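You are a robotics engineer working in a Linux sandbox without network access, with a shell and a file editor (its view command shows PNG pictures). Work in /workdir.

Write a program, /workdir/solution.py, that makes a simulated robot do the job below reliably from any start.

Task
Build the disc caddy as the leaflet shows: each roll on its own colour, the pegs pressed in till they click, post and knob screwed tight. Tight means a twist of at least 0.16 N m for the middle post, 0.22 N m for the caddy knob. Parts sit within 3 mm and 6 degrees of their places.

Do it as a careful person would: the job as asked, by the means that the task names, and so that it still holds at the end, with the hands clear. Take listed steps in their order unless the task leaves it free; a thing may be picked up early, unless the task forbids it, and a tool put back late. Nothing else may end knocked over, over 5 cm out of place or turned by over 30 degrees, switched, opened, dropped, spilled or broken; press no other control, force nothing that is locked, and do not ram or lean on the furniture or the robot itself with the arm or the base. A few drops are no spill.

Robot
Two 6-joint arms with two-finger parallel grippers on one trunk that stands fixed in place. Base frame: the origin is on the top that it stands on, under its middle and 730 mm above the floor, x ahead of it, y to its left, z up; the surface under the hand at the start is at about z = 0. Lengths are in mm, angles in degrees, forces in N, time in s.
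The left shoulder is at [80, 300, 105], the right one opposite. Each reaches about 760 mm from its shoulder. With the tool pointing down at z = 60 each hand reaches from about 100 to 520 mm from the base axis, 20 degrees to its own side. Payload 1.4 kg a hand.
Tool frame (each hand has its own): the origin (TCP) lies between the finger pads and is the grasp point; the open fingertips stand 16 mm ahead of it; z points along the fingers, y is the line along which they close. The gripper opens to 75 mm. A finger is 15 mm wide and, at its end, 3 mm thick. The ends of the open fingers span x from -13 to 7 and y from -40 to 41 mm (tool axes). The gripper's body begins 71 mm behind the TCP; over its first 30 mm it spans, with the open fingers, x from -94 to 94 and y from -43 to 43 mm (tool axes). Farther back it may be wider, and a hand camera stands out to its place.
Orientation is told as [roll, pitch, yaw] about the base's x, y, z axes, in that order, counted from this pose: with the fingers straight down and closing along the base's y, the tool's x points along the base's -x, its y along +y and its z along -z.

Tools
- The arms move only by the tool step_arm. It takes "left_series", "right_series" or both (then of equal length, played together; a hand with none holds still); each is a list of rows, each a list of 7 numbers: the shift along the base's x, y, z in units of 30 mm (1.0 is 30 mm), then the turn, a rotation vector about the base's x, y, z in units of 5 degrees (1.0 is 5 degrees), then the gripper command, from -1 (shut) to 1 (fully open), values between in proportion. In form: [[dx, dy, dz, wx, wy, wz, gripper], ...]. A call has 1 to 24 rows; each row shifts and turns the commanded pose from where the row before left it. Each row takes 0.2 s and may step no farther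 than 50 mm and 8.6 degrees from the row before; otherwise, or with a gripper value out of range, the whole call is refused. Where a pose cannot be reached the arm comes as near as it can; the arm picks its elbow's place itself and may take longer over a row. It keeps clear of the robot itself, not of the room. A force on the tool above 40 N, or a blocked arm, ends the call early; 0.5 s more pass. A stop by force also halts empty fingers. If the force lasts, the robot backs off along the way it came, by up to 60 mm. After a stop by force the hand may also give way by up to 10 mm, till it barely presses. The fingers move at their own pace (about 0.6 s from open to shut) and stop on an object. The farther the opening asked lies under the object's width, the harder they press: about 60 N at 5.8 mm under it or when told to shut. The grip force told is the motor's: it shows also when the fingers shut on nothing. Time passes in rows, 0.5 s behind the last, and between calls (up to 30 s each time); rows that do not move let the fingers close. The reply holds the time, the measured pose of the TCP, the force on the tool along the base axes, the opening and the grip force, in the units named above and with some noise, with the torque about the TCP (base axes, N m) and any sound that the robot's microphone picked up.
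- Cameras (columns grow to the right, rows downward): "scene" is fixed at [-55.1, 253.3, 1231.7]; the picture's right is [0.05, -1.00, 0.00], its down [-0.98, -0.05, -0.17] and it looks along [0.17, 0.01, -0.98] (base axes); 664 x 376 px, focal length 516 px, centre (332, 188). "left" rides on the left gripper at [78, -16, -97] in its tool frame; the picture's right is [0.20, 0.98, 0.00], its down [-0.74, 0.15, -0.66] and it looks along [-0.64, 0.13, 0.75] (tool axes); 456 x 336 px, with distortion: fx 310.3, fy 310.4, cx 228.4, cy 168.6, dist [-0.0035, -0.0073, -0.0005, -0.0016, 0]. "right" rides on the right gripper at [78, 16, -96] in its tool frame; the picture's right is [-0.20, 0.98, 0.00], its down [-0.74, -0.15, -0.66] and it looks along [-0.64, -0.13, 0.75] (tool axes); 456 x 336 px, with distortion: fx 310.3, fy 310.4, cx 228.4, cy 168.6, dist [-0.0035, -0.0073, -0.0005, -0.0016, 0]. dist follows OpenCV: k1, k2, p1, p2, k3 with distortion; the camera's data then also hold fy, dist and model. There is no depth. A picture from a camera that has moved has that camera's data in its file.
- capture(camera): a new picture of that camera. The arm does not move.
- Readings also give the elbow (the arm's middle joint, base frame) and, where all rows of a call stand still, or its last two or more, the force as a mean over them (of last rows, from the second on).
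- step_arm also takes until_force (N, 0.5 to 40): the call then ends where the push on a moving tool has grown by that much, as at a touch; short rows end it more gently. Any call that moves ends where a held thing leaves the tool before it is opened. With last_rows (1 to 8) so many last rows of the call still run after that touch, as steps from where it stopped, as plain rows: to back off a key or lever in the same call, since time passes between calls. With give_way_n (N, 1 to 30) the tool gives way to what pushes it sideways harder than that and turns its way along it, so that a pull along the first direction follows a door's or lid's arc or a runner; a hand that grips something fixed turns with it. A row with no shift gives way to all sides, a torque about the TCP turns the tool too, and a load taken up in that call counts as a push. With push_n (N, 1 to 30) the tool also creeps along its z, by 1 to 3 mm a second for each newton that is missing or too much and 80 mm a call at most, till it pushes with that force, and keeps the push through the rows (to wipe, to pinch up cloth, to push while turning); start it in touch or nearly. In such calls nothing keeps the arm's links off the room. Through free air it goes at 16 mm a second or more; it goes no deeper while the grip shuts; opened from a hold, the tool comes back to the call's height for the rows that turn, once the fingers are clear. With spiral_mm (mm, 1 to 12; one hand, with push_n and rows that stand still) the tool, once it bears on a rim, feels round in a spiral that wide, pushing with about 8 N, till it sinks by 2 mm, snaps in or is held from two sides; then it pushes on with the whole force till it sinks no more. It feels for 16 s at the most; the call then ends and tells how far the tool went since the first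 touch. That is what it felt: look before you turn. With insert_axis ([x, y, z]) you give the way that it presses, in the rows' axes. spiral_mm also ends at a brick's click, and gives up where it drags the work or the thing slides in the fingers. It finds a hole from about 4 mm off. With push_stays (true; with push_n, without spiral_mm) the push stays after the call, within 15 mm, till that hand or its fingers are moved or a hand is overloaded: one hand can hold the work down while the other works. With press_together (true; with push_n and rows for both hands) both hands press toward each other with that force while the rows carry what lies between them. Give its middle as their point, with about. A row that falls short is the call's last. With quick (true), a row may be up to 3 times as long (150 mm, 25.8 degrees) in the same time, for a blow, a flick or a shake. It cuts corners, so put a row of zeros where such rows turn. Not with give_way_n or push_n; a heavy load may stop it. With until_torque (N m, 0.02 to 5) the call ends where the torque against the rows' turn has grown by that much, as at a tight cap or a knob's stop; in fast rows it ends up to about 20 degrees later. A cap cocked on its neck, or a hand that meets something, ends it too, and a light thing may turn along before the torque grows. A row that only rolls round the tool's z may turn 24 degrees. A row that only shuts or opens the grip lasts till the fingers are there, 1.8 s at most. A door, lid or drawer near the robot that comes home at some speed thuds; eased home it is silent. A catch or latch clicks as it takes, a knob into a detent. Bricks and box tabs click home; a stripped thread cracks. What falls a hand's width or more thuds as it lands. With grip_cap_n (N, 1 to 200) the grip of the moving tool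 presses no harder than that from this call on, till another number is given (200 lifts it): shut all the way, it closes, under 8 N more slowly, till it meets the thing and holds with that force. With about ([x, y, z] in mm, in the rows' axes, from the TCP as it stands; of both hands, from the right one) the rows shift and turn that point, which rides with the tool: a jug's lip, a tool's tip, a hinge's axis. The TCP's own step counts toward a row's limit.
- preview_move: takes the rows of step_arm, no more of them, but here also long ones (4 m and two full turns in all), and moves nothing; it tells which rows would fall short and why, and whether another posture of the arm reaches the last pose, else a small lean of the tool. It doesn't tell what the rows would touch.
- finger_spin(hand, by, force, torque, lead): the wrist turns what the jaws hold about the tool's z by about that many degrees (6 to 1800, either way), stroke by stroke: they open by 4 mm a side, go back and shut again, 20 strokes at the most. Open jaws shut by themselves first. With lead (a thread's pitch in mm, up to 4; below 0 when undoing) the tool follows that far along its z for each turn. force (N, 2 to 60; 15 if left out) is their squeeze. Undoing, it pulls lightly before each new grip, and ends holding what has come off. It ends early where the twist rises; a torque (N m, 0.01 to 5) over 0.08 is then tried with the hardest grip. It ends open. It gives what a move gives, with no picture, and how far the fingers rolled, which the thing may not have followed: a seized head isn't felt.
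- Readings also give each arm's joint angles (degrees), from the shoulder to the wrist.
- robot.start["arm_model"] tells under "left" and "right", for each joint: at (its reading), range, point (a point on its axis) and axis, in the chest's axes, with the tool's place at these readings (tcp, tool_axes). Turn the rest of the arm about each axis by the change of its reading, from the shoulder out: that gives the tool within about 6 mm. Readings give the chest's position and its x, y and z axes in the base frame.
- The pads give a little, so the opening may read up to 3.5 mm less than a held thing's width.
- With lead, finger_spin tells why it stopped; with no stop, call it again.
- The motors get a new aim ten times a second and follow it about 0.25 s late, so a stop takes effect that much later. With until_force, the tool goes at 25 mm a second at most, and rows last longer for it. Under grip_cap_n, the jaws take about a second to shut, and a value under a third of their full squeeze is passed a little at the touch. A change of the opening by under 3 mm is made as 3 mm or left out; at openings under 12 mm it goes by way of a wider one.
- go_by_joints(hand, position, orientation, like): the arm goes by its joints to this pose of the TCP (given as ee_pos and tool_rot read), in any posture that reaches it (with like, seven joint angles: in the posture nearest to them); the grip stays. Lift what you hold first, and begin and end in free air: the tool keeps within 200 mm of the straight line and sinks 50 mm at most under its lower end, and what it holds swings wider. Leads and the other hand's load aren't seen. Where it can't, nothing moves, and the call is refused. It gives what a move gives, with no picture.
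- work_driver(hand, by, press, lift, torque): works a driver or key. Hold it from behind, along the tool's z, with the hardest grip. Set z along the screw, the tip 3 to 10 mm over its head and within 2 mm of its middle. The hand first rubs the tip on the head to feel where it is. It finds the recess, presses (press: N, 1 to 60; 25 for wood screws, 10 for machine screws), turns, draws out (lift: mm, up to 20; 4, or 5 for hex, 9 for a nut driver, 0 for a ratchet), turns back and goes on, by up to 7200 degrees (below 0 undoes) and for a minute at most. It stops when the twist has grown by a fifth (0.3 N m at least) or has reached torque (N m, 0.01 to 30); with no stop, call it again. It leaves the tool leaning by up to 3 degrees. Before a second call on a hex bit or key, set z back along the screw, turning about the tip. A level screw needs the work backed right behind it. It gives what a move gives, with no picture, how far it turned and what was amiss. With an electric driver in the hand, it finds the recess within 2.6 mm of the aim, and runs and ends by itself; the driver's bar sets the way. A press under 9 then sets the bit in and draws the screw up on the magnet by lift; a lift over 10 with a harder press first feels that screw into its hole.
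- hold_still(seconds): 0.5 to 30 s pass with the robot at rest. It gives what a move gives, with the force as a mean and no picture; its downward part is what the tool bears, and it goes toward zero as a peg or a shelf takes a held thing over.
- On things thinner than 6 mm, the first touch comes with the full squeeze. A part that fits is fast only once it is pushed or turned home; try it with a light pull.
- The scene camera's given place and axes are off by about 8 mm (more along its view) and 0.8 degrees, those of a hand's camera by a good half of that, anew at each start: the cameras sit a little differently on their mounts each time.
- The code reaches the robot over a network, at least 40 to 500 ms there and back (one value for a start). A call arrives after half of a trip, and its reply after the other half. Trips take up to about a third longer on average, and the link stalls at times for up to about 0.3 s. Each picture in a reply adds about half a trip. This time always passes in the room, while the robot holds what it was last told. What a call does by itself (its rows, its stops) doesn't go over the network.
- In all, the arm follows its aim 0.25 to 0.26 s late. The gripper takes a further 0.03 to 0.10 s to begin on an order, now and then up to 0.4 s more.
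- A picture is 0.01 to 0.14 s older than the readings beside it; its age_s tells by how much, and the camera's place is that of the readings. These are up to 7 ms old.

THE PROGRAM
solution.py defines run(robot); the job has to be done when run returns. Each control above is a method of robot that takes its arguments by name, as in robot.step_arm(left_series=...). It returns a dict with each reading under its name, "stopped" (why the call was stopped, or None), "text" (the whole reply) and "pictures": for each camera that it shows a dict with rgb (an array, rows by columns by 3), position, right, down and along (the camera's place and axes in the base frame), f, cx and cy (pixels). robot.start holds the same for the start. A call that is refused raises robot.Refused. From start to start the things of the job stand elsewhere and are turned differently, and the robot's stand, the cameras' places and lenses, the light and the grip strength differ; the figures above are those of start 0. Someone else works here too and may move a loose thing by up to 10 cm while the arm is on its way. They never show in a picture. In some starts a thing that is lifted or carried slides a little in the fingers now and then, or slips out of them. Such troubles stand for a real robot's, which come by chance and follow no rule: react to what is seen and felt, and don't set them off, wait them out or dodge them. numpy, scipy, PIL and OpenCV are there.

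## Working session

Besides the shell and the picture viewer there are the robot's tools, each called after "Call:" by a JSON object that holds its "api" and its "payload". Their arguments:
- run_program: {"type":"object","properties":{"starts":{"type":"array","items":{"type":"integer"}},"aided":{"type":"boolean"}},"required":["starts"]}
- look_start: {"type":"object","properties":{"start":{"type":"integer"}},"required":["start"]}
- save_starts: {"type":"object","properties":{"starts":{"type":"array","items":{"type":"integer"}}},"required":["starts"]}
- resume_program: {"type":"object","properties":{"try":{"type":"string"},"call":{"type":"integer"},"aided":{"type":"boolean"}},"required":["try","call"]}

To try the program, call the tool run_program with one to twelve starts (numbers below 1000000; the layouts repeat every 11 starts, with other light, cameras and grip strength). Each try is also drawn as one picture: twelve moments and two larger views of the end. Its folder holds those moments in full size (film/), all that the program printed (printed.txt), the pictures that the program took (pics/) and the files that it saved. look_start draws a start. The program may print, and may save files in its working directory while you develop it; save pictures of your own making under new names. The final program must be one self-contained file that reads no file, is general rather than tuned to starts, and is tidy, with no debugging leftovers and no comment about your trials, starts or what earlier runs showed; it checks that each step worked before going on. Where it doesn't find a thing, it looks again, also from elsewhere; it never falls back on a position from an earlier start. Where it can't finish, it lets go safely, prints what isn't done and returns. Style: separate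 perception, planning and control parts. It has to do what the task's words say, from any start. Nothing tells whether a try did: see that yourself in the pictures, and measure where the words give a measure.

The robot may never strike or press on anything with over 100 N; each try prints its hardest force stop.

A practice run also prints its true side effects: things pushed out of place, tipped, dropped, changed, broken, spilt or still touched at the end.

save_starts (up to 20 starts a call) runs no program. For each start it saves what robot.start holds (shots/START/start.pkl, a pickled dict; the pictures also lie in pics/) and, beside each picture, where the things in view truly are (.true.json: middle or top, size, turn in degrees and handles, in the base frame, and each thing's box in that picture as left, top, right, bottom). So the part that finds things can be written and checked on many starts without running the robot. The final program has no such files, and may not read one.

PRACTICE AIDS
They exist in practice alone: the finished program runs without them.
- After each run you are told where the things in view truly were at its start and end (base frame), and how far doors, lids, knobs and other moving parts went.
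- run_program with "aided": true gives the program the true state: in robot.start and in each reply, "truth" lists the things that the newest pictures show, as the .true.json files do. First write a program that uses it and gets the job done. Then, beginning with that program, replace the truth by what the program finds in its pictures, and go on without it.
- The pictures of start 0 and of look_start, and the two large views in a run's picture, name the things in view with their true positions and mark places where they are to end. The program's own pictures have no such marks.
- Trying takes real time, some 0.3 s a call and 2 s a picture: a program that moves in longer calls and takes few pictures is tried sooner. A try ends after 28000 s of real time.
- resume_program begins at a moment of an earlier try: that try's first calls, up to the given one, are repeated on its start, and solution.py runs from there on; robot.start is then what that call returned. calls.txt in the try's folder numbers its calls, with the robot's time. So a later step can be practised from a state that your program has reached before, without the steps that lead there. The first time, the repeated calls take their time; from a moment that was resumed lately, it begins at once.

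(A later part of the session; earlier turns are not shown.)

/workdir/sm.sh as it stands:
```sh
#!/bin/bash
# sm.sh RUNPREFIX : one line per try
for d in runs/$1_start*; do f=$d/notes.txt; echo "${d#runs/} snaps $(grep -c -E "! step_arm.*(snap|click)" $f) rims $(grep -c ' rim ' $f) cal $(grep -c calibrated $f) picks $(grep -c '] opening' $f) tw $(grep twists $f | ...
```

```bash
cd /workdir && ./sm.sh 063; grep -h -E "TROUBLE|  ! " runs/063_start135/notes.txt runs/063_start138/notes.txt | grep -v -E "snap|click" | cut -c1-220; ls runs/063_start141; grep -c . runs/063_start141/notes.txt
```

```text
063_start130 snaps 10 rims 3 cal 2 picks 21 tw 0.43 0.46  z 0.1 0.59 0 
063_start131 snaps 10 rims 3 cal 1 picks 19 tw 0.37 0.49  z 0.7 -0.53 0 
063_start132 snaps 10 rims 1 cal 1 picks 19 tw 0.57 0.45  z -0.31 -0.16 0 
063_start133 snaps 10 rims 0 cal 1 picks 19 tw 0.44 0.43  z 0.11 0.28 0 
063_start134 snaps 10 rims 0 cal 1 picks 19 tw 0.43 0.44  z -0.22 -0.49 0 
063_start135 snaps 10 rims 0 cal 1 picks 20 tw  0.44  z 1.33 -0.56 0 [62 p22 t123] TROUBLE stopped on the way: stopped in row 5 ( 
063_start136 snaps 10 rims 1 cal 1 picks 19 tw 0.39 0.48  z 0.21 0.56 0 
063_start137 snaps 10 rims 1 cal 1 picks 19 tw 0.61 0.46  z 0.2 -0.12 0 
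063_start138 snaps 10 rims 1 cal 1 picks 19 tw 0.53 0.48  z 0.11 -0.17 0 [770 p114 t1104] TROUBLE the lid is not where it was 
063_start139 snaps 10 rims 4 cal 1 picks 19 tw 0.42 0.48  z 0.45 0.1 0 
063_start140 snaps 10 rims 3 cal 2 picks 20 tw 0.44 0.51  z 0.17 -0.28 0 
063_start141 snaps 10 rims 3 cal 2 picks 21 tw 0.46 0.43  z 0.23 0.59 0 
[62 p22 t123]   ! step_arm ['stopped in row 5 (left hand): the held thing left the tool; the commanded pose is now the measured one']
[62 p22 t123] TROUBLE stopped on the way: stopped in row 5 (left hand): the held thing left the tool; the commanded pose is now the measured one
[102 p31 t183]   ! preview_move ['every row is in reach']
[103 p31 t183]   ! preview_move ['every row is in reach']
[104 p31 t183]   ! preview_move ['every row is in reach']
[105 p31 t183]   ! preview_move ['every row is in reach']
[106 p31 t183]   ! preview_move ['every row is in reach']
[107 p31 t183]   ! preview_move ['every row is in reach']
[108 p31 t183]   ! preview_move ['every row is in reach']
[109 p31 t183]   ! preview_move ['every row is in reach']
[110 p31 t183]   ! preview_move ['every row is in reach']
[111 p31 t183]   ! preview_move ['every row is in reach']
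[112 p31 t183]   ! preview_move ['every row is in reach']
[113 p31 t183]   ! preview_move ['every row is in reach']
[114 p31 t183]   ! preview_move ['every row is in reach']
[115 p31 t183]   ! preview_move ['every row is in reach']
[116 p31 t183]   ! preview_move ['every row is in reach']
[117 p31 t183]   ! preview_move ['every row is in reach']
[118 p31 t183]   ! preview_move ['every row is in reach']
[119 p31 t183]   ! preview_move ['every row is in reach']
[120 p31 t183]   ! preview_move ['every row is in reach']
[121 p31 t183]   ! preview_move ['every row is in reach']
[175 p35 t329]   ! step_arm ['stopped in row 8 (left hand): the torque grew by the amount asked; the commanded pose is now the measured one']
[213 p42 t386]   ! preview_move ['left hand would fall short: row 1, 2, 3 (row 1: joint 6 at its end (1 is at the shoulder); short by 58.0 mm and 117.0 degrees; another posture of the arm reaches the last pose)']
[214 p42 t386]   ! preview_move ['left hand would fall short: row 1, 2, 3 (row 1: joint 6 at its end (1 is at the shoulder); short by 58.0 mm and 112.0 degrees; another posture of the arm reaches the last pose)']
[215 p42 t386]   ! preview_move ['every row is in reach']
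[216 p42 t386]   ! preview_move ['left hand would fall short: row 1, 2, 3 (row 1: joint 6 at its end (1 is at the shoulder); short by 58.0 mm and 117.0 degrees; another posture of the arm reaches the last pose)']
[217 p42 t386]   ! preview_move ['left hand would fall short: row 1, 2, 3 (row 1: joint 6 at its end (1 is at the shoulder); short by 58.0 mm and 112.0 degrees; another posture of the arm reaches the last pose)']
[218 p42 t386]   ! preview_move ['every row is in reach']
[233 p45 t412]   ! preview_move ['every row is in reach']
[282 p55 t481]   ! preview_move ['every row is in reach']
[283 p55 t481]   ! preview_move ['every row is in reach']
[313 p61 t526]   ! preview_move ['every row is in reach']
[314 p61 t526]   ! preview_move ['every row is in reach']
[315 p61 t526]   ! preview_move ['every row is in reach']
[316 p61 t526]   ! preview_move ['every row is in reach']
[317 p61 t526]   ! preview_move ['every row is in reach']
[318 p61 t526]   ! preview_move ['every row is in reach']
[319 p61 t526]   ! preview_move ['every row is in reach']
[320 p61 t526]   ! preview_move ['every row is in reach']
[321 p61 t526]   ! preview_move ['left hand would fall short: row 1 (row 1: joint 4 at its end (1 is at the shoulder); short by 30.0 mm and 6.0 degrees; another posture of the arm reaches the last pose)']
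[322 p61 t526]   ! preview_move ['every row is in reach']
[431 p82 t697]   ! preview_move ['every row is in reach']
[432 p82 t697]   ! preview_move ['every row is in reach']
[433 p82 t697]   ! preview_move ['every row is in reach']
[434 p82 t697]   ! preview_move ['every row is in reach']
[435 p82 t697]   ! preview_move ['every row is in reach']
[436 p82 t697]   ! preview_move ['every row is in reach']
[466 p87 t742]   ! preview_move ['every row is in reach']
[467 p87 t742]   ! preview_move ['every row is in reach']
[468 p87 t742]   ! preview_move ['every row is in reach']
[469 p87 t742]   ! preview_move ['every row is in reach']
[470 p87 t742]   ! preview_move ['every row is in reach']
[471 p87 t742]   ! preview_move ['every row is in reach']
[472 p87 t742]   ! preview_move ['every row is in reach']
[473 p87 t742]   ! preview_move ['every row is in reach']
[486 p90 t763]   ! preview_move ['every row is in reach']
[503 p92 t788]   ! preview_move ['every row is in reach']
[504 p92 t788]   ! preview_move ['every row is in reach']
[505 p92 t788]   ! preview_move ['every row is in reach']
[506 p92 t788]   ! preview_move ['every row is in reach']
[507 p92 t788]   ! preview_move ['every row is in reach']
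[508 p92 t788]   ! preview_move ['every row is in reach']
[509 p92 t788]   ! preview_move ['every row is in reach']
[510 p92 t788]   ! preview_move ['every row is in reach']
[511 p92 t788]   ! preview_move ['every row is in reach']
[512 p92 t788]   ! preview_move ['every row is in reach']
[513 p92 t788]   ! preview_move ['every row is in reach']
[514 p92 t788]   ! preview_move ['every row is in reach']
[515 p92 t788]   ! preview_move ['every row is in reach']
[516 p92 t788]   ! preview_move ['every row is in reach']
[530 p95 t816]   ! preview_move ['every row is in reach']
[549 p97 t842]   ! preview_move ['every row is in reach']
[550 p97 t842]   ! preview_move ['every row is in reach']
[551 p97 t842]   ! preview_move ['every row is in reach']
[552 p97 t842]   ! preview_move ['every row is in reach']
[553 p97 t842]   ! preview_move ['every row is in reach']
[554 p97 t842]   ! preview_move ['every row is in reach']
[555 p97 t842]   ! preview_move ['every row is in reach']
[556 p97 t842]   ! preview_move ['every row is in reach']
[587 p102 t891]   ! preview_move ['every row is in reach']
[588 p102 t891]   ! preview_move ['every row is in reach']
[589 p102 t891]   ! preview_move ['every row is in reach']
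[590 p102 t891]   ! preview_move ['every row is in reach']
[591 p102 t891]   ! preview_move ['every row is in reach']
[592 p102 t891]   ! preview_move ['every row is in reach']
[593 p102 t891]   ! preview_move ['every row is in reach']
[594 p102 t891]   ! preview_move ['every row is in reach']
[621 p107 t935]   ! preview_move ['every row is in reach']
[622 p107 t935]   ! preview_move ['every row is in reach']
[623 p107 t935]   ! preview_move ['every row is in reach']
[624 p107 t935]   ! preview_move ['every row is in reach']
[625 p107 t935]   ! preview_move ['every row is in reach']
[626 p107 t935]   ! preview_move ['every row is in reach']
[627 p107 t935]   ! preview_move ['every row is in reach']
[628 p107 t935]   ! preview_move ['every row is in reach']
[656 p112 t982]   ! preview_move ['every row is in reach']
[657 p112 t982]   ! preview_move ['every row is in reach']
[658 p112 t982]   ! preview_move ['every row is in reach']
[659 p112 t982]   ! preview_move ['every row is in reach']
[660 p112 t982]   ! preview_move ['every row is in reach']
[661 p112 t982]   ! preview_move ['every row is in reach']
[875 p141 t1416]   ! step_arm ['stopped in row 4 (left hand): the torque grew by the amount asked; the commanded pose is now the measured one']
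[54 p18 t97]   ! preview_move ['every row is in reach']
[89 p24 t175]   ! preview_move ['every row is in reach']
[90 p24 t175]   ! preview_move ['every row is in reach']
[91 p24 t175]   ! preview_move ['every row is in reach']
[92 p24 t175]   ! preview_move ['every row is in reach']
[93 p24 t175]   ! preview_move ['every row is in reach']
[94 p24 t175]   ! preview_move ['every row is in reach']
[95 p24 t175]   ! preview_move ['every row is in reach']
[96 p24 t175]   ! preview_move ['every row is in reach']
[97 p24 t175]   ! preview_move ['every row is in reach']
[98 p24 t175]   ! preview_move ['every row is in reach']
[99 p24 t175]   ! preview_move ['every row is in reach']
[100 p24 t175]   ! preview_move ['every row is in reach']
[101 p24 t175]   ! preview_move ['every row is in reach']
[102 p24 t175]   ! preview_move ['every row is in reach']
[103 p24 t175]   ! preview_move ['every row is in reach']
[104 p24 t175]   ! preview_move ['every row is in reach']
[105 p24 t175]   ! preview_move ['every row is in reach']
[106 p24 t175]   ! preview_move ['every row is in reach']
[107 p24 t175]   ! preview_move ['every row is in reach']
[108 p24 t175]   ! preview_move ['every row is in reach']
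[109 p24 t175]   ! preview_move ['every row is in reach']
[110 p24 t175]   ! preview_move ['every row is in reach']
[111 p24 t175]   ! preview_move ['every row is in reach']
[112 p24 t175]   ! preview_move ['every row is in reach']
[113 p24 t175]   ! preview_move ['every row is in reach']
[114 p24 t175]   ! preview_move ['every row is in reach']
[115 p24 t175]   ! preview_move ["left hand would fall short: row 2, 3 (row 2: the arm would meet the robot's body; short by 5.0 mm and 0.0 degrees; no clear posture reaches the last pose from here; it does with the tool
[116 p24 t175]   ! preview_move ['every row is in reach']
[117 p24 t175]   ! preview_move ['every row is in reach']
[118 p24 t175]   ! preview_move ['every row is in reach']
[119 p24 t175]   ! preview_move ['every row is in reach']
[175 p28 t328]   ! step_arm ['stopped in row 11 (left hand): the torque grew by the amount asked; the commanded pose is now the measured one']
[186 p29 t344]   ! preview_move ['every row is in reach']
[187 p29 t344]   ! preview_move ['every row is in reach']
[201 p32 t368]   ! preview_move ['every row is in reach']
[216 p35 t390]   ! preview_move ['every row is in reach']
[217 p35 t390]   ! preview_move ["left hand would fall short: row 3 (row 3: the arm would meet the robot's body; short by 16.0 mm and 0.0 degrees; no clear posture reaches the last pose from here; it does with the tool t
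[218 p35 t390]   ! preview_move ["left hand would fall short: row 3 (row 3: the arm would meet the robot's body; short by 5.0 mm and 0.0 degrees; no clear posture reaches the last pose from here; it does with the tool tu
[219 p35 t390]   ! preview_move ['every row is in reach']
[220 p35 t390]   ! preview_move ["left hand would fall short: row 3 (row 3: the arm would meet the robot's body; short by 11.0 mm and 0.0 degrees; no clear posture reaches the last pose from here; it does with the tool t
[221 p35 t390]   ! preview_move ["left hand would fall short: row 3 (row 3: the arm would meet the robot's body; short by 6.0 mm and 0.0 degrees; no clear posture reaches the last pose from here; it does with the tool tu
[222 p35 t390]   ! preview_move ["left hand would fall short: row 3 (row 3: the arm would meet the robot's body; short by 13.0 mm and 0.0 degrees; no clear posture reaches the last pose from here; it does with the tool t
[223 p35 t390]   ! preview_move ["left hand would fall short: row 3 (row 3: the arm would meet the robot's body; short by 18.0 mm and 0.0 degrees; no clear posture reaches the last pose from here; it does with the tool t
[224 p35 t390]   ! preview_move ["left hand would fall short: row 2, 3 (row 2: the arm would meet the robot's body; short by 4.0 mm and 0.0 degrees; no clear posture reaches the last pose from here; it does with the tool
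[225 p35 t390]   ! preview_move ['every row is in reach']
[226 p35 t390]   ! preview_move ["left hand would fall short: row 3 (row 3: the arm would meet the robot's body; short by 22.0 mm and 0.0 degrees; no clear posture reaches the last pose from here; it does with the tool t
[227 p35 t390]   ! preview_move ["left hand would fall short: row 3 (row 3: the arm would meet the robot's body; short by 20.0 mm and 0.0 degrees; no clear posture reaches the last pose from here; it does with the tool t
[228 p35 t390]   ! preview_move ["left hand would fall short: row 3 (row 3: the arm would meet the robot's body; short by 23.0 mm and 0.0 degrees; no clear posture reaches the last pose from here; it does with the tool t
[229 p35 t390]   ! preview_move ["left hand would fall short: row 3 (row 3: the arm would meet the robot's body; short by 23.0 mm and 0.0 degrees; no clear posture reaches the last pose from here; it does with the tool t
[230 p35 t390]   ! preview_move ["left hand would fall short: row 3 (row 3: the arm would meet the robot's body; short by 5.0 mm and 0.0 degrees; no clear posture reaches the last pose from here; it does with the tool tu
[231 p35 t390]   ! preview_move ["left hand would fall short: row 3 (row 3: the arm would meet the robot's body; short by 17.0 mm and 0.0 degrees; no clear posture reaches the last pose from here; it does with the tool t
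[232 p35 t390]   ! preview_move ["left hand would fall short: row 3 (row 3: the arm would meet the robot's body; short by 19.0 mm and 0.0 degrees; no clear posture reaches the last pose from here; it does with the tool t
[233 p35 t390]   ! preview_move ["left hand would fall short: row 3 (row 3: the arm would meet the robot's body; short by 13.0 mm and 0.0 degrees; no clear posture reaches the last pose from here; it does with the tool t
[234 p35 t390]   ! preview_move ["left hand would fall short: row 3 (row 3: the arm would meet the robot's body; short by 12.0 mm and 0.0 degrees; no clear posture reaches the last pose from here; it does with the tool t
[235 p35 t390]   ! preview_move ['every row is in reach']
[236 p35 t390]   ! preview_move ["left hand would fall short: row 3 (row 3: the arm would meet the robot's body; short by 16.0 mm and 0.0 degrees; no clear posture reaches the last pose from here; it does with the tool t
[237 p35 t390]   ! preview_move ["left hand would fall short: row 3 (row 3: the arm would meet the robot's body; short by 5.0 mm and 0.0 degrees; no clear posture reaches the last pose from here; it does with the tool tu
[238 p35 t390]   ! preview_move ['every row is in reach']
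[239 p35 t390]   ! preview_move ["left hand would fall short: row 3 (row 3: the arm would meet the robot's body; short by 11.0 mm and 0.0 degrees; no clear posture reaches the last pose from here; it does with the tool t
[240 p35 t390]   ! preview_move ["left hand would fall short: row 3 (row 3: the arm would meet the robot's body; short by 6.0 mm and 0.0 degrees; no clear posture reaches the last pose from here; it does with the tool tu
< truncated 3 characters >1 p35 t390]   ! preview_move ["left hand would fall short: row 3 (row 3: the arm would meet the robot's body; short by 13.0 mm and 0.0 degrees; no clear posture reaches the last pose from here; it does with the tool t
[242 p35 t390]   ! preview_move ["left hand would fall short: row 3 (row 3: the arm would meet the robot's body; short by 18.0 mm and 0.0 degrees; no clear posture reaches the last pose from here; it does with the tool t
[243 p35 t390]   ! preview_move ["left hand would fall short: row 2, 3 (row 2: the arm would meet the robot's body; short by 4.0 mm and 0.0 degrees; no clear posture reaches the last pose from here; it does with the tool
[244 p35 t390]   ! preview_move ['every row is in reach']
[245 p35 t390]   ! preview_move ["left hand would fall short: row 3 (row 3: the arm would meet the robot's body; short by 22.0 mm and 0.0 degrees; no clear posture reaches the last pose from here; it does with the tool t
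[246 p35 t390]   ! preview_move ["left hand would fall short: row 3 (row 3: the arm would meet the robot's body; short by 20.0 mm and 0.0 degrees; no clear posture reaches the last pose from here; it does with the tool t
[247 p35 t390]   ! preview_move ["left hand would fall short: row 3 (row 3: the arm would meet the robot's body; short by 23.0 mm and 0.0 degrees; no clear posture reaches the last pose from here; it does with the tool t
[248 p35 t390]   ! preview_move ["left hand would fall short: row 3 (row 3: the arm would meet the robot's body; short by 23.0 mm and 0.0 degrees; no clear posture reaches the last pose from here; it does with the tool t
[249 p35 t390]   ! preview_move ["left hand would fall short: row 3 (row 3: the arm would meet the robot's body; short by 5.0 mm and 0.0 degrees; no clear posture reaches the last pose from here; it does with the tool tu
[250 p35 t390]   ! preview_move ["left hand would fall short: row 3 (row 3: the arm would meet the robot's body; short by 17.0 mm and 0.0 degrees; no clear posture reaches the last pose from here; it does with the tool t
[251 p35 t390]   ! preview_move ["left hand would fall short: row 3 (row 3: the arm would meet the robot's body; short by 19.0 mm and 0.0 degrees; no clear posture reaches the last pose from here; it does with the tool t
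[252 p35 t390]   ! preview_move ["left hand would fall short: row 3 (row 3: the arm would meet the robot's body; short by 13.0 mm and 0.0 degrees; no clear posture reaches the last pose from here; it does with the tool t
[253 p35 t390]   ! preview_move ["left hand would fall short: row 3 (row 3: the arm would meet the robot's body; short by 12.0 mm and 0.0 degrees; no clear posture reaches the last pose from here; it does with the tool t
[268 p38 t431]   ! preview_move ['left hand would fall short: row 1, 2, 3 (row 1: joint 6 at its end (1 is at the shoulder); short by 137.0 mm and 85.0 degrees; another posture of the arm reaches the last pose)']
[285 p41 t460]   ! preview_move ['every row is in reach']
[286 p41 t460]   ! preview_move ['every row is in reach']
[287 p41 t460]   ! preview_move ['every row is in reach']
[288 p41 t460]   ! preview_move ['every row is in reach']
[289 p41 t460]   ! preview_move ['every row is in reach']
[290 p41 t460]   ! preview_move ['every row is in reach']
[314 p47 t503]   ! preview_move ['every row is in reach']
[315 p47 t503]   ! preview_move ['every row is in reach']
[316 p47 t503]   ! preview_move ['left hand would fall short: row 1, 2 (row 1: joint 4 at its end (1 is at the shoulder); short by 50.0 mm and 16.0 degrees; another posture of the arm reaches the last pose)']
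[317 p47 t503]   ! preview_move ['every row is in reach']
[318 p47 t503]   ! preview_move ['every row is in reach']
[319 p47 t503]   ! preview_move ['left hand would fall short: row 1, 2 (row 1: joint 4 at its end (1 is at the shoulder); short by 50.0 mm and 16.0 degrees; another posture of the arm reaches the last pose)']
[346 p53 t548]   ! preview_move ['every row is in reach']
[347 p53 t548]   ! preview_move ['every row is in reach']
[348 p53 t548]   ! preview_move ['every row is in reach']
[349 p53 t548]   ! preview_move ['every row is in reach']
[350 p53 t548]   ! preview_move ['every row is in reach']
[351 p53 t548]   ! preview_move ['every row is in reach']
[352 p53 t548]   ! preview_move ['every row is in reach']
[353 p53 t548]   ! preview_move ['every row is in reach']
[354 p53 t548]   ! preview_move ['every row is in reach']
[355 p53 t548]   ! preview_move ['every row is in reach']
[356 p53 t548]   ! preview_move ["left hand would fall short: row 3 (row 3: the arm would meet the robot's body; short by 4.0 mm and 0.0 degrees; no clear posture reaches the last pose from here; it does with the tool tu
[357 p53 t548]   ! preview_move ['every row is in reach']
[358 p53 t548]   ! preview_move ['every row is in reach']
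[370 p56 t572]   ! preview_move ['every row is in reach']
[475 p75 t743]   ! preview_move ['every row is in reach']
[476 p75 t743]   ! preview_move ['every row is in reach']
[477 p75 t743]   ! preview_move ['every row is in reach']
[478 p75 t743]   ! preview_move ['every row is in reach']
[479 p75 t743]   ! preview_move ['every row is in reach']
[480 p75 t743]   ! preview_move ['every row is in reach']
[493 p78 t765]   ! preview_move ['every row is in reach']
[512 p80 t792]   ! preview_move ['every row is in reach']
[513 p80 t792]   ! preview_move ['every row is in reach']
[514 p80 t792]   ! preview_move ['every row is in reach']
[515 p80 t792]   ! preview_move ['every row is in reach']
[542 p85 t836]   ! preview_move ['every row is in reach']
[543 p85 t836]   ! preview_move ['every row is in reach']
[544 p85 t836]   ! preview_move ['every row is in reach']
[545 p85 t836]   ! preview_move ['every row is in reach']
[546 p85 t836]   ! preview_move ['every row is in reach']
[547 p85 t836]   ! preview_move ['every row is in reach']
[548 p85 t836]   ! preview_move ['every row is in reach']
[549 p85 t836]   ! preview_move ['every row is in reach']
[563 p88 t860]   ! preview_move ['every row is in reach']
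[580 p90 t884]   ! preview_move ['every row is in reach']
[581 p90 t884]   ! preview_move ['every row is in reach']
[582 p90 t884]   ! preview_move ["left hand would fall short: row 3 (row 3: the arm would meet the robot's body; short by 8.0 mm and 0.0 degrees; no clear posture reaches the last pose from here; it does with the tool tu
[583 p90 t884]   ! preview_move ["left hand would fall short: row 3 (row 3: the arm would meet the robot's body; short by 10.0 mm and 0.0 degrees; no clear posture reaches the last pose from here; it does with the tool t
[584 p90 t884]   ! preview_move ['every row is in reach']
[585 p90 t884]   ! preview_move ["left hand would fall short: row 3 (row 3: the arm would meet the robot's body; short by 12.0 mm and 0.0 degrees; no clear posture reaches the last pose from here; it does with the tool t
[586 p90 t884]   ! preview_move ["left hand would fall short: row 3 (row 3: the arm would meet the robot's body; short by 13.0 mm and 0.0 degrees; no clear posture reaches the last pose from here; it does with the tool t
[587 p90 t884]   ! preview_move ["left hand would fall short: row 3 (row 3: the arm would meet the robot's body; short by 15.0 mm and 0.0 degrees; no clear posture reaches the last pose from here; it does with the tool t
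[588 p90 t884]   ! preview_move ["left hand would fall short: row 3 (row 3: the arm would meet the robot's body; short by 19.0 mm and 0.0 degrees; no clear posture reaches the last pose from here; it does with the tool t
[589 p90 t884]   ! preview_move ["left hand would fall short: row 3 (row 3: the arm would meet the robot's body; short by 15.0 mm and 0.0 degrees; no clear posture reaches the last pose from here; it does with the tool t
[590 p90 t884]   ! preview_move ["left hand would fall short: row 3 (row 3: the arm would meet the robot's body; short by 19.0 mm and 0.0 degrees; no clear posture reaches the last pose from here; it does with the tool t
[591 p90 t884]   ! preview_move ["left hand would fall short: row 3 (row 3: the arm would meet the robot's body; short by 15.0 mm and 0.0 degrees; no clear posture reaches the last pose from here; it does with the tool t
[592 p90 t884]   ! preview_move ["left hand would fall short: row 3 (row 3: the arm would meet the robot's body; short by 19.0 mm and 0.0 degrees; no clear posture reaches the last pose from here; it does with the tool t
[593 p90 t884]   ! preview_move ["left hand would fall short: row 3 (row 3: the arm would meet the robot's body; short by 19.0 mm and 0.0 degrees; no clear posture reaches the last pose from here; it does with the tool t
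[594 p90 t884]   ! preview_move ["left hand would fall short: row 3 (row 3: the arm would meet the robot's body; short by 16.0 mm and 0.0 degrees; no clear posture reaches the last pose from here; it does with the tool t
[595 p90 t884]   ! preview_move ["left hand would fall short: row 3 (row 3: the arm would meet the robot's body; short by 8.0 mm and 0.0 degrees; no clear posture reaches the last pose from here; it does with the tool tu
[596 p90 t884]   ! preview_move ["left hand would fall short: row 3 (row 3: the arm would meet the robot's body; short by 17.0 mm and 0.0 degrees; no clear posture reaches the last pose from here; it does with the tool t
[597 p90 t884]   ! preview_move ['every row is in reach']
[598 p90 t884]   ! preview_move ['every row is in reach']
[599 p90 t884]   ! preview_move ["left hand would fall short: row 3 (row 3: the arm would meet the robot's body; short by 8.0 mm and 0.0 degrees; no clear posture reaches the last pose from here; it does with the tool tu
[600 p90 t884]   ! preview_move ["left hand would fall short: row 3 (row 3: the arm would meet the robot's body; short by 10.0 mm and 0.0 degrees; no clear posture reaches the last pose from here; it does with the tool t
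[601 p90 t884]   ! preview_move ['every row is in reach']
[602 p90 t884]   ! preview_move ["left hand would fall short: row 3 (row 3: the arm would meet the robot's body; short by 12.0 mm and 0.0 degrees; no clear posture reaches the last pose from here; it does with the tool t
[603 p90 t884]   ! preview_move ["left hand would fall short: row 3 (row 3: the arm would meet the robot's body; short by 13.0 mm and 0.0 degrees; no clear posture reaches the last pose from here; it does with the tool t
[604 p90 t884]   ! preview_move ["left hand would fall short: row 3 (row 3: the arm would meet the robot's body; short by 15.0 mm and 0.0 degrees; no clear posture reaches the last pose from here; it does with the tool t
[605 p90 t884]   ! preview_move ["left hand would fall short: row 3 (row 3: the arm would meet the robot's body; short by 19.0 mm and 0.0 degrees; no clear posture reaches the last pose from here; it does with the tool t
[606 p90 t884]   ! preview_move ["left hand would fall short: row 3 (row 3: the arm would meet the robot's body; short by 15.0 mm and 0.0 degrees; no clear posture reaches the last pose from here; it does with the tool t
[607 p90 t884]   ! preview_move ["left hand would fall short: row 3 (row 3: the arm would meet the robot's body; short by 19.0 mm and 0.0 degrees; no clear posture reaches the last pose from here; it does with the tool t
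[608 p90 t884]   ! preview_move ["left hand would fall short: row 3 (row 3: the arm would meet the robot's body; short by 15.0 mm and 0.0 degrees; no clear posture reaches the last pose from here; it does with the tool t
[609 p90 t884]   ! preview_move ["left hand would fall short: row 3 (row 3: the arm would meet the robot's body; short by 19.0 mm and 0.0 degrees; no clear posture reaches the last pose from here; it does with the tool t
[610 p90 t884]   ! preview_move ["left hand would fall short: row 3 (row 3: the arm would meet the robot's body; short by 19.0 mm and 0.0 degrees; no clear posture reaches the last pose from here; it does with the tool t
[611 p90 t884]   ! preview_move ["left hand would fall short: row 3 (row 3: the arm would meet the robot's body; short by 16.0 mm and 0.0 degrees; no clear posture reaches the last pose from here; it does with the tool t
[612 p90 t884]   ! preview_move ["left hand would fall short: row 3 (row 3: the arm would meet the robot's body; short by 8.0 mm and 0.0 degrees; no clear posture reaches the last pose from here; it does with the tool tu
[613 p90 t884]   ! preview_move ["left hand would fall short: row 3 (row 3: the arm would meet the robot's body; short by 17.0 mm and 0.0 degrees; no clear posture reaches the last pose from here; it does with the tool t
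[627 p93 t916]   ! preview_move ['every row is in reach']
[643 p95 t939]   ! preview_move ['every row is in reach']
[644 p95 t939]   ! preview_move ['every row is in reach']
[645 p95 t939]   ! preview_move ['every row is in reach']
[646 p95 t939]   ! preview_move ['every row is in reach']
[688 p102 t998]   ! preview_move ['every row is in reach']
[689 p102 t998]   ! preview_move ['every row is in reach']
[690 p102 t998]   ! preview_move ['every row is in reach']
[691 p102 t998]   ! preview_move ['every row is in reach']
[692 p102 t998]   ! preview_move ['every row is in reach']
[693 p102 t998]   ! preview_move ['every row is in reach']
[694 p102 t998]   ! preview_move ['every row is in reach']
[695 p102 t998]   ! preview_move ['every row is in reach']
[707 p105 t1019]   ! preview_move ['every row is in reach']
[729 p107 t1048]   ! preview_move ['every row is in reach']
[730 p107 t1048]   ! preview_move ['every row is in reach']
[731 p107 t1048]   ! preview_move ['every row is in reach']
[732 p107 t1048]   ! preview_move ['every row is in reach']
[763 p112 t1093]   ! preview_move ['every row is in reach']
[770 p114 t1104] TROUBLE the lid is not where it was
[780 p117 t1118]   ! preview_move ['every row is in reach']
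[832 p129 t1195]   ! preview_move ['every row is in reach']
[833 p129 t1195]   ! preview_move ['every row is in reach']
[834 p129 t1195]   ! preview_move ['every row is in reach']
[835 p129 t1195]   ! preview_move ['every row is in reach']
[836 p129 t1195]   ! preview_move ['every row is in reach']
[837 p129 t1195]   ! preview_move ['every row is in reach']
[838 p129 t1195]   ! preview_move ['left hand would fall short: row 1 (row 1: joint 4 at its end (1 is at the shoulder); short by 20.0 mm and 3.0 degrees; another posture of the arm reaches the last pose)']
[839 p129 t1195]   ! preview_move ['every row is in reach']
[995 p143 t1544]   ! step_arm ['stopped in row 4 (left hand): the torque grew by the amount asked; the commanded pose is now the measured one']
calls.txt
ck_1.pkl
ck_10.pkl
ck_11.pkl
ck_12.pkl
ck_13.pkl
ck_14.pkl
ck_15.pkl
ck_16.pkl
ck_17.pkl
ck_18.pkl
ck_19.pkl
ck_2.pkl
ck_3.pkl
ck_4.pkl
ck_5.pkl
ck_6.pkl
ck_7.pkl
ck_8.pkl
ck_9.pkl
film
film.png
log.pkl
notes.txt
pics
printed.txt
solution.py
971
```

View /workdir/runs/063_start135/film.png

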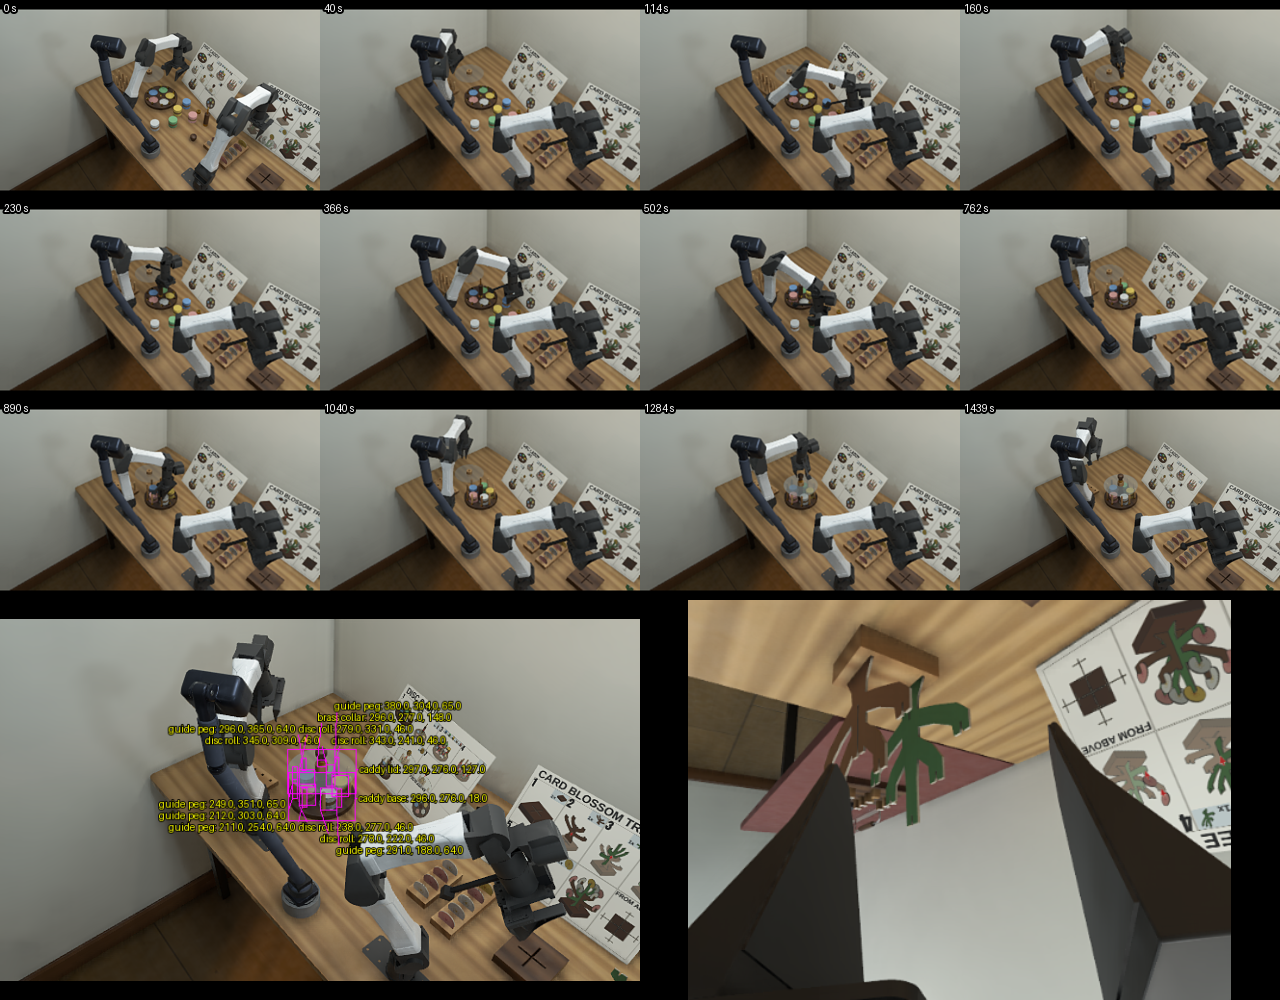

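```bash
cd /workdir && grep -A1 -E "twists" runs/063_start135/notes.txt | cut -c1-250; grep -E "stroke|seated post|started|held post" runs/063_start135/notes.txt | head -30 | cut -c1-200
```

```text
[184 p36 t343] twists [0.28 0.29 0.29 0.5 ]
[184 p36 t343] stroke 7 True False -370 [-0.01 -0.26  0.5 ] [-2.8 -0.2  0.8] 26.8
--
[886 p142 t1432] twists [0.21 0.25 0.27 0.35 0.38 0.4  0.44]
[886 p142 t1432] stroke 16 True False -18 [0.15 0.14 0.44] [ 1.1 -2.6  2.2] 34.3
[61 p22 t120] first stroke 101.18134819835738 -108.81865180164262
[84 p29 t154] first stroke 101.18134819835738 -108.81865180164262
[88 p30 t162] held post [ 0.93 -0.15  1.04  0.04  0.26 -0.  ] 0.87 194 [ 0.94 -0.15  1.3   0.08  0.53 -0.  ] 0.88 195
[90 p31 t165] held post [ 0.68 -0.15  1.37  0.08  0.35 -0.  ] 0.89 197 [ 0.62 -0.13  1.94  0.14  0.83 -0.  ] 0.91 201
[99 p31 t181] started [-2.32 -2.34  2.87] [-2.3 -2.6 -1.8]
[121 p31 t183] strokes 101.49020420827992 -108.50979579172008 [ 0.  0. -1.]
[126 p32 t199] seated post [-0.04 -0.27  4.54  0.03 -0.17  0.  ] 0.91 183
[128 p33 t202] seated post [ 0.01 -0.32  4.15 -0.42 -0.    0.  ] 0.86 217
[131 p33 t211] stroke 0 False False -210 [-0.12 -0.1   0.06] [ 2.2 -0.3  1.4] 27.3
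[138 p33 t232] stroke 1 False False -210 [-0.17 -0.05  0.03] [ 2.5 -0.6  1.4] 27.5
[145 p33 t253] stroke 2 False False -210 [-0.07  0.2   0.05] [ 2.4 -0.6  2.3] 27.3
[149 p34 t262] seated post [-0.3  -0.93  4.69  0.09 -0.08  0.  ] 0.86 204
[154 p34 t274] stroke 3 False False -210 [-0.12 -0.28  0.09] [ 1.5  0.  -0.3] 27.3
[161 p34 t294] stroke 4 False False -210 [-0.2  -0.16  0.03] [1.9 1.3 0.6] 27.3
[168 p34 t314] stroke 5 False False -210 [-0.01  0.28  0.05] [ 5.5 -0.8  2.6] 27.5
[172 p35 t323] seated post [-0.15 -0.67 -0.7  -0.91  0.14  0.  ] 0.86 194
[175 p35 t329] stroke 6 False True -50 [-0.09 -0.1  -0.18] [2.7 1.1 2.1] 27.5
[178 p36 t333] seated post [-0.24 -0.81  1.33 -0.38  0.06  0.  ] 0.81 197
[184 p36 t343] stroke 7 True False -370 [-0.01 -0.26  0.5 ] [-2.8 -0.2  0.8] 26.8
[763 p132 t1136] first stroke 56.02274881783621 -63.97725118216379
[779 p134 t1163] started [-1.23 -0.54  5.17] [-2.4 -2.  -0.3]
[781 p134 t1165] strokes 63.876049683949454 -71.12395031605054 [-0.34  0.   -0.94]
[790 p136 t1186] stroke 0 False False -135 [ 0.09 -0.18  0.06] [-3.4 -2.4 -0.3] 35.0
[797 p136 t1204] stroke 1 False False -135 [ 0.09 -0.07  0.02] [ 0.5 -0.2 -0.6] 34.5
[802 p136 t1218] stroke 2 False False -135 [ 0.06 -0.06  0.08] [-2.1 -2.   0. ] 35.0
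[808 p137 t1234] stroke 3 False False -135 [ 0.03 -0.07  0.12] [ 0.9 -1.9  2.2] 34.5
[812 p137 t1249] stroke 4 False False -135 [ 0.16 -0.15  0.1 ] [-3.7 -2.1 -0.7] 35.0
[817 p137 t1263] stroke 5 False False -135 [-0.04 -0.07  0.08] [ 3.2 -0.2  1.4] 34.5
[824 p138 t1279] stroke 6 False False -134 [0.03 0.24 0.11] [-0.9 -2.3  0. ] 35.0
[829 p138 t1294] stroke 7 False False -135 [0.08 0.09 0.05] [-4.8 -2.1 -0.1] 34.5
```

```bash
cd /workdir && cat src/00_head* src/10_geometry* src/25_search* | grep -v '# DEV$'
```

```text
"""Build the disc caddy: post, five rolls, ten pegs, lid, collar, knob."""

import contextlib
import copy
import functools
import itertools
import math
import re
from dataclasses import dataclass, field, replace

import cv2
import numpy as np
from scipy.optimize import least_squares
from scipy.spatial.transform import Rotation


# ======================================================================================
# Geometry and kinematics (mm, degrees; a pose is a 4 x 4 matrix)
# ======================================================================================

UP = np.array([0.0, 0.0, 1.0])
TOOL_DOWN = np.diag([-1.0, 1.0, -1.0])
JOINT_RANGE = np.array([[-148, 173], [-88, 118], [2, 175], [-88, 88], [2, 178], [-118, 118]], float)
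UPPER_ARM, FOREARM, WRIST = 264.0, np.array([245.0, 0.0, 60.0]), 74.0
WRIST_TO_TCP = np.array([-44.05, 0.0, -166.3])


def rot_x(angle):
    c, s = math.cos(math.radians(angle)), math.sin(math.radians(angle))
    return np.array([[1, 0, 0], [0, c, -s], [0, s, c]])


def rot_y(angle):
    c, s = math.cos(math.radians(angle)), math.sin(math.radians(angle))
    return np.array([[c, 0, s], [0, 1, 0], [-s, 0, c]])


def rot_z(angle):
    c, s = math.cos(math.radians(angle)), math.sin(math.radians(angle))
    return np.array([[c, -s, 0], [s, c, 0], [0, 0, 1]])


def turn(rotvec):
    return cv2.Rodrigues(np.radians(np.asarray(rotvec, float)))[0]


def turn_vector(rotation):
    return Rotation.from_matrix(rotation).as_rotvec(degrees=True)


def pose_of(position=(0, 0, 0), rotation=None):
    pose = np.eye(4)
    pose[:3, 3] = position
    if rotation is not None:
        pose[:3, :3] = rotation
    return pose


def inverse(pose):
    return pose_of(-pose[:3, :3].T @ pose[:3, 3], pose[:3, :3].T)


def carry(pose, points):
    return np.asarray(points, float) @ pose[:3, :3].T + pose[:3, 3]


def shifted(pose, shift):
    return pose_of(pose[:3, 3] + shift, pose[:3, :3])


def raised(pose, height):
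    return shifted(pose, height * UP)


def nudged(pose, step):
    """The pose shifted by step[:3] and turned about its own origin by step[3:]."""
    return pose_of(pose[:3, 3] + step[:3], turn(step[3:]) @ pose[:3, :3])


def difference(pose, origin):
    """The step for which nudged(origin, step) is pose."""
    return np.r_[pose[:3, 3] - origin[:3, 3], turn_vector(pose[:3, :3] @ origin[:3, :3].T)]


def swung(pose, centre, rotation):
    """The pose turned about a point."""
    return pose_of(centre + rotation @ (pose[:3, 3] - centre), rotation @ pose[:3, :3])


def length(vector):
    return float(np.linalg.norm(vector))


def spans(points, others):
    """Distances as seen from above."""
    return np.hypot(points[..., 0] - others[..., 0], points[..., 1] - others[..., 1])


def unit(vectors):
    vectors = np.asarray(vectors, float)
    return vectors / np.maximum(np.linalg.norm(vectors, axis=-1, keepdims=True), 1e-9)


def heading(vector):
    return math.degrees(math.atan2(vector[1], vector[0]))


def polar(radius, angle):
    return radius * rot_z(angle)[:, 0]


def frames_along(axes, fronts):
    """Rotations whose z lies along axes and whose x points as nearly as it can along fronts."""
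    across = unit(np.cross(axes, fronts))
    return np.stack([np.cross(across, axes), across, np.broadcast_to(axes, across.shape)], -1)


def tool_pose(position, yaw, pitch=0.0):
    """A tool that closes level, faces along yaw, and whose fingers point ahead by pitch."""
    return pose_of(position, rot_z(yaw) @ rot_y(-pitch) @ TOOL_DOWN)


def yaw_of(tool):
    return heading(tool[:3, 1]) - 90


class Chain:
    """The nominal kinematics of one arm."""

    def __init__(self, side):
        self.sign = 1.0 if side == "left" else -1.0
        self.foot = np.array([60.0, 300.0 * self.sign, 105.0])

    def frames(self, q):
        """The tool pose, a point on each joint's axis, and the axes."""
        s = self.sign
        r1 = rot_z(-s * q[0])
        r4 = r1 @ rot_y(q[1] + q[2] + q[3] - 180)
        r5 = r4 @ rot_x(s * (q[4] - 90))
        r6 = r5 @ rot_z(s * q[5])
        shoulder = self.foot + 20 * r1[:, 0]
        elbow = shoulder + r1 @ rot_y(q[1])[:, 2] * UPPER_ARM
        wrist = elbow + r1 @ rot_y(q[1] + q[2] - 90) @ FOREARM
        hub = wrist - WRIST * r4[:, 2]
        points = np.array([self.foot, shoulder, elbow, wrist, hub, hub])
        axes = np.array([-s * UP, r1[:, 1], r1[:, 1], r1[:, 1], s * r4[:, 0], s * r5[:, 2]])
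        return pose_of(hub + r6 @ WRIST_TO_TCP, r6 @ TOOL_DOWN), points, axes

    def forward(self, q):
        return self.frames(q)[0]

    def inverse(self, pose):
        """The joint angles for a tool pose (limits not checked), or None if it is too far."""
        r6 = pose[:3, :3] @ TOOL_DOWN
        hub = pose[:3, 3] - r6 @ WRIST_TO_TCP - self.foot
        swing = heading(hub)
        m = rot_z(-swing) @ r6
        pitch = math.degrees(math.atan2(m[0, 2], m[2, 2]))
        roll = -math.degrees(math.asin(np.clip(m[1, 2], -1, 1)))
        spin = math.degrees(math.atan2(m[1, 0], m[1, 1]))
        out, _, up = rot_z(-swing) @ hub + WRIST * rot_y(pitch)[:, 2] - [20, 0, 0]
        fore = length(FOREARM)
        cosine = (out ** 2 + up ** 2 - UPPER_ARM ** 2 - fore ** 2) / (2 * UPPER_ARM * fore)
        if abs(cosine) > 1:
            return None
        bend = math.acos(cosine)
        q2 = math.degrees(math.atan2(out, up) - math.atan2(fore * math.sin(bend), UPPER_ARM + fore * cosine))
        q3 = math.degrees(bend + math.atan2(FOREARM[2], FOREARM[0]))
        s = self.sign
        return np.array([-s * swing, q2, q3, pitch + 180 - q2 - q3, 90 + s * roll, s * spin])

    def weight_torques(self, q):
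        """Roughly what the arm's own weight asks of each joint, in N m."""
        pose, points, axes = self.frames(q)
        torques = np.zeros(6)
        masses = [(1.4, (points[1] + points[2]) / 2, 2), (1.0, (points[2] + points[3]) / 2, 3),
                  (0.4, points[3], 3), (0.4, points[4], 4), (0.9, carry(pose, [-30, 0, -95]), 6)]
        for mass, centre, count in masses:
            lever = centre - points[:count]
            torques[:count] += 0.00981 * mass * (axes[:count, 1] * lever[:, 0] - axes[:count, 0] * lever[:, 1])
        return torques


def joint_margin(q):
    """How far the joints are from their ends and the elbow from being stretched, in degrees."""
    if q is None:
        return -90.0
    return float(min((q - JOINT_RANGE[:, 0]).min(), (JOINT_RANGE[:, 1] - q).min(), (q[2] - 30) / 2))


class ArmModel:
    """Where tool and camera truly are at given joint readings: offsets, sag, play and the camera's mount."""

    ERROR_SPREAD = np.r_[np.full(6, 2.5), 0.2, 0.2, 1.0, 1.0, 0.2, 0.5]

    def __init__(self, chain, mount, errors=np.zeros(12), stand=np.eye(4)):
        self.chain, self.mount, self.errors, self.stand = chain, mount, errors, stand
        self.foot = carry(stand, chain.foot)

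    def joint_errors(self, q):
        torques = self.chain.weight_torques(q)
        sag, play = self.errors[6:10] * torques[1:5], self.errors[10:] * np.tanh(torques[4:] / 0.04)
        return self.errors[:6] + np.r_[0, sag, 0] + np.r_[np.zeros(4), play]

    def tool(self, q):
        return self.stand @ self.chain.forward(q + self.joint_errors(q))

    def links(self, q):
        """Where shoulder and elbow are, and the pose of the wrist's motor."""
        _, points, axes = self.chain.frames(q + self.errors[:6])
        ahead, across = self.chain.sign * axes[4], axes[3]
        wrist = pose_of(points[4], np.c_[ahead, across, np.cross(ahead, across)])
        return *carry(self.stand, points[1:3]), self.stand @ wrist

    def camera(self, q):
        return self.tool(q) @ self.mount

    def angles(self, tool):
        """The readings at which the tool truly has this pose, or None."""
        q = self.chain.inverse(inverse(self.stand) @ tool)
        return None if q is None else q - self.joint_errors(q - self.joint_errors(q))

    def margin(self, tool):
        return joint_margin(self.angles(tool))

    def bearing(self, point):
        return heading(point - self.foot)

    def shifted_to(self, seen, known):
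        """This model in the frame of another arm, by one thing's pose as each of them has it."""
        return ArmModel(self.chain, self.mount, self.errors, known @ inverse(seen) @ self.stand)

    def calibrated(self, sightings):
        """The model that best explains (readings, pose of one level thing as the camera saw it) pairs.

        Also gives that thing's pose and each sighting's misfit in units of its expected noise."""
        def model_of(x):
            return ArmModel(self.chain, pose_of(x[12:15], turn(x[15:18])) @ self.mount, x[:12], self.stand)

        def level_pose(x):
            return pose_of(x[18:21], rot_z(x[21]))

        def misfits(x):
            model, pose = model_of(x), level_pose(x)
            return np.array([difference(model.camera(q) @ seen, pose) for q, seen in sightings]) / noise

        noise = np.array([0.7, 0.7, 0.4, 0.14, 0.14, 0.25])
        spread = np.r_[self.ERROR_SPREAD, np.full(3, 0.4), np.full(3, 0.3)]
        first = self.camera(sightings[0][0]) @ sightings[0][1]
        guess = np.r_[self.errors, np.zeros(6), first[:2, 3], 0, heading(first[:3, 0])]
        x = least_squares(lambda x: np.r_[misfits(x).ravel(), x[:18] / spread, x[20] / 0.5],
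                          guess, loss="soft_l1", f_scale=1.5, max_nfev=40).x
        return model_of(x), level_pose(x), abs(misfits(x)).max(1)


# ======================================================================================
# Perception: searching the table
# ======================================================================================

@dataclass
class Probe:
    """Pairs of points on the two sides of a thing's outline, and the tone expected on the inner side.

    Its x axis points to the camera, unless the thing's own heading is searched for."""
    inside: np.ndarray
    outside: np.ndarray
    tones: np.ndarray

    @staticmethod
    def of(pairs):
        return Probe(*(np.array(column, float) for column in zip(*pairs)))

    def thinned(self, stride):
        return Probe(self.inside[::stride], self.outside[::stride], self.tones[::stride])

    def lit(self):
        """The probe for a thing that lies, whose side is turned to the light."""
        return Probe(self.inside, self.outside, self.tones * [1, 0.85, 0.8] + [0.4, 0, 0])


def side_pairs(radius, heights, tone, gap):
    front = math.sqrt(radius ** 2 - (radius - gap) ** 2)
    return [((front, side * (radius - gap), z), (0, side * (radius + gap), z), tone)
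            for z in heights for side in (-1, 1)]


def rim_pairs(radius, height, angles, tone, gap, centre=(0, 0, 0)):
    middle = np.add(centre, height * UP)
    return [(middle + polar(radius - gap, a), middle + polar(radius + gap, a), tone) for a in angles]


def seam_pairs(radius, inner, outer, tone):
    """Pairs above each other on the side of a cylinder that faces the camera."""
    return [(polar(radius, a) + inner * UP, polar(radius, a) + outer * UP, tone) for a in (-40, 0, 40)]


def table_spots(low, high, step):
    xs, ys = np.arange(low[0], high[0], step), np.arange(low[1], high[1], step)
    return np.stack(np.meshgrid(xs, ys, [0.0], indexing="ij"), -1).reshape(-1, 3)


def probe_scores(views, probe, spots, axis=UP, fronts=None):
    """How well a probe fits at each spot with its z along axis, from 0 to 1, over the views that show the spot."""
    spread = np.array([0.5, 0.1, 0.1]) + np.outer(abs(probe.tones[:, 2]), [0, 0.02, 0.2])
    total, weight = np.zeros(len(spots)), np.full(len(spots), 0.25)
    middles = spots + probe.inside[:, 2].mean() * axis
    for view in views:
        pixels, depth = view.project(middles), view.local(middles)[:, 2]
        near = np.flatnonzero((depth > 40) & (abs(pixels - view.centre) < view.centre + 40).all(1))
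        frames = frames_along(axis, view.eye - spots[near] if fronts is None else fronts[near]).swapaxes(1, 2)
        inner, outer = (view.project(spots[near, None] + points @ frames) for points in (probe.inside, probe.outside))
        seen = view.shows(inner) & view.shows(outer)
        inner, outer = view.tones(inner), view.tones(outer)
        likeness = np.exp(-0.5 * (((inner - probe.tones) / spread) ** 2).sum(-1))
        step = 1 - np.exp(-(((inner - outer) / [0.2, 0.1, 0.12]) ** 2).sum(-1))
        sharpness = np.clip(view.focal[0] / depth[near], 0, 1) ** 2 if len(views) > 1 else 1.0
        total[near] += sharpness * (likeness * step * seen).mean(1)
        weight[near] += sharpness * seen.mean(1)
    return total / weight


def sifted_scores(views, probe, spots, axis=UP):
    """probe_scores for the spots that look best at a first glance, and 0 for the others."""
    glance = probe_scores(views, probe.thinned(5), spots, axis)
    best = np.argsort(-glance)[:max(len(spots) // 20, 300)]
    scores = np.zeros(len(spots))
    scores[best] = probe_scores(views, probe, spots[best], axis)
    return scores
```

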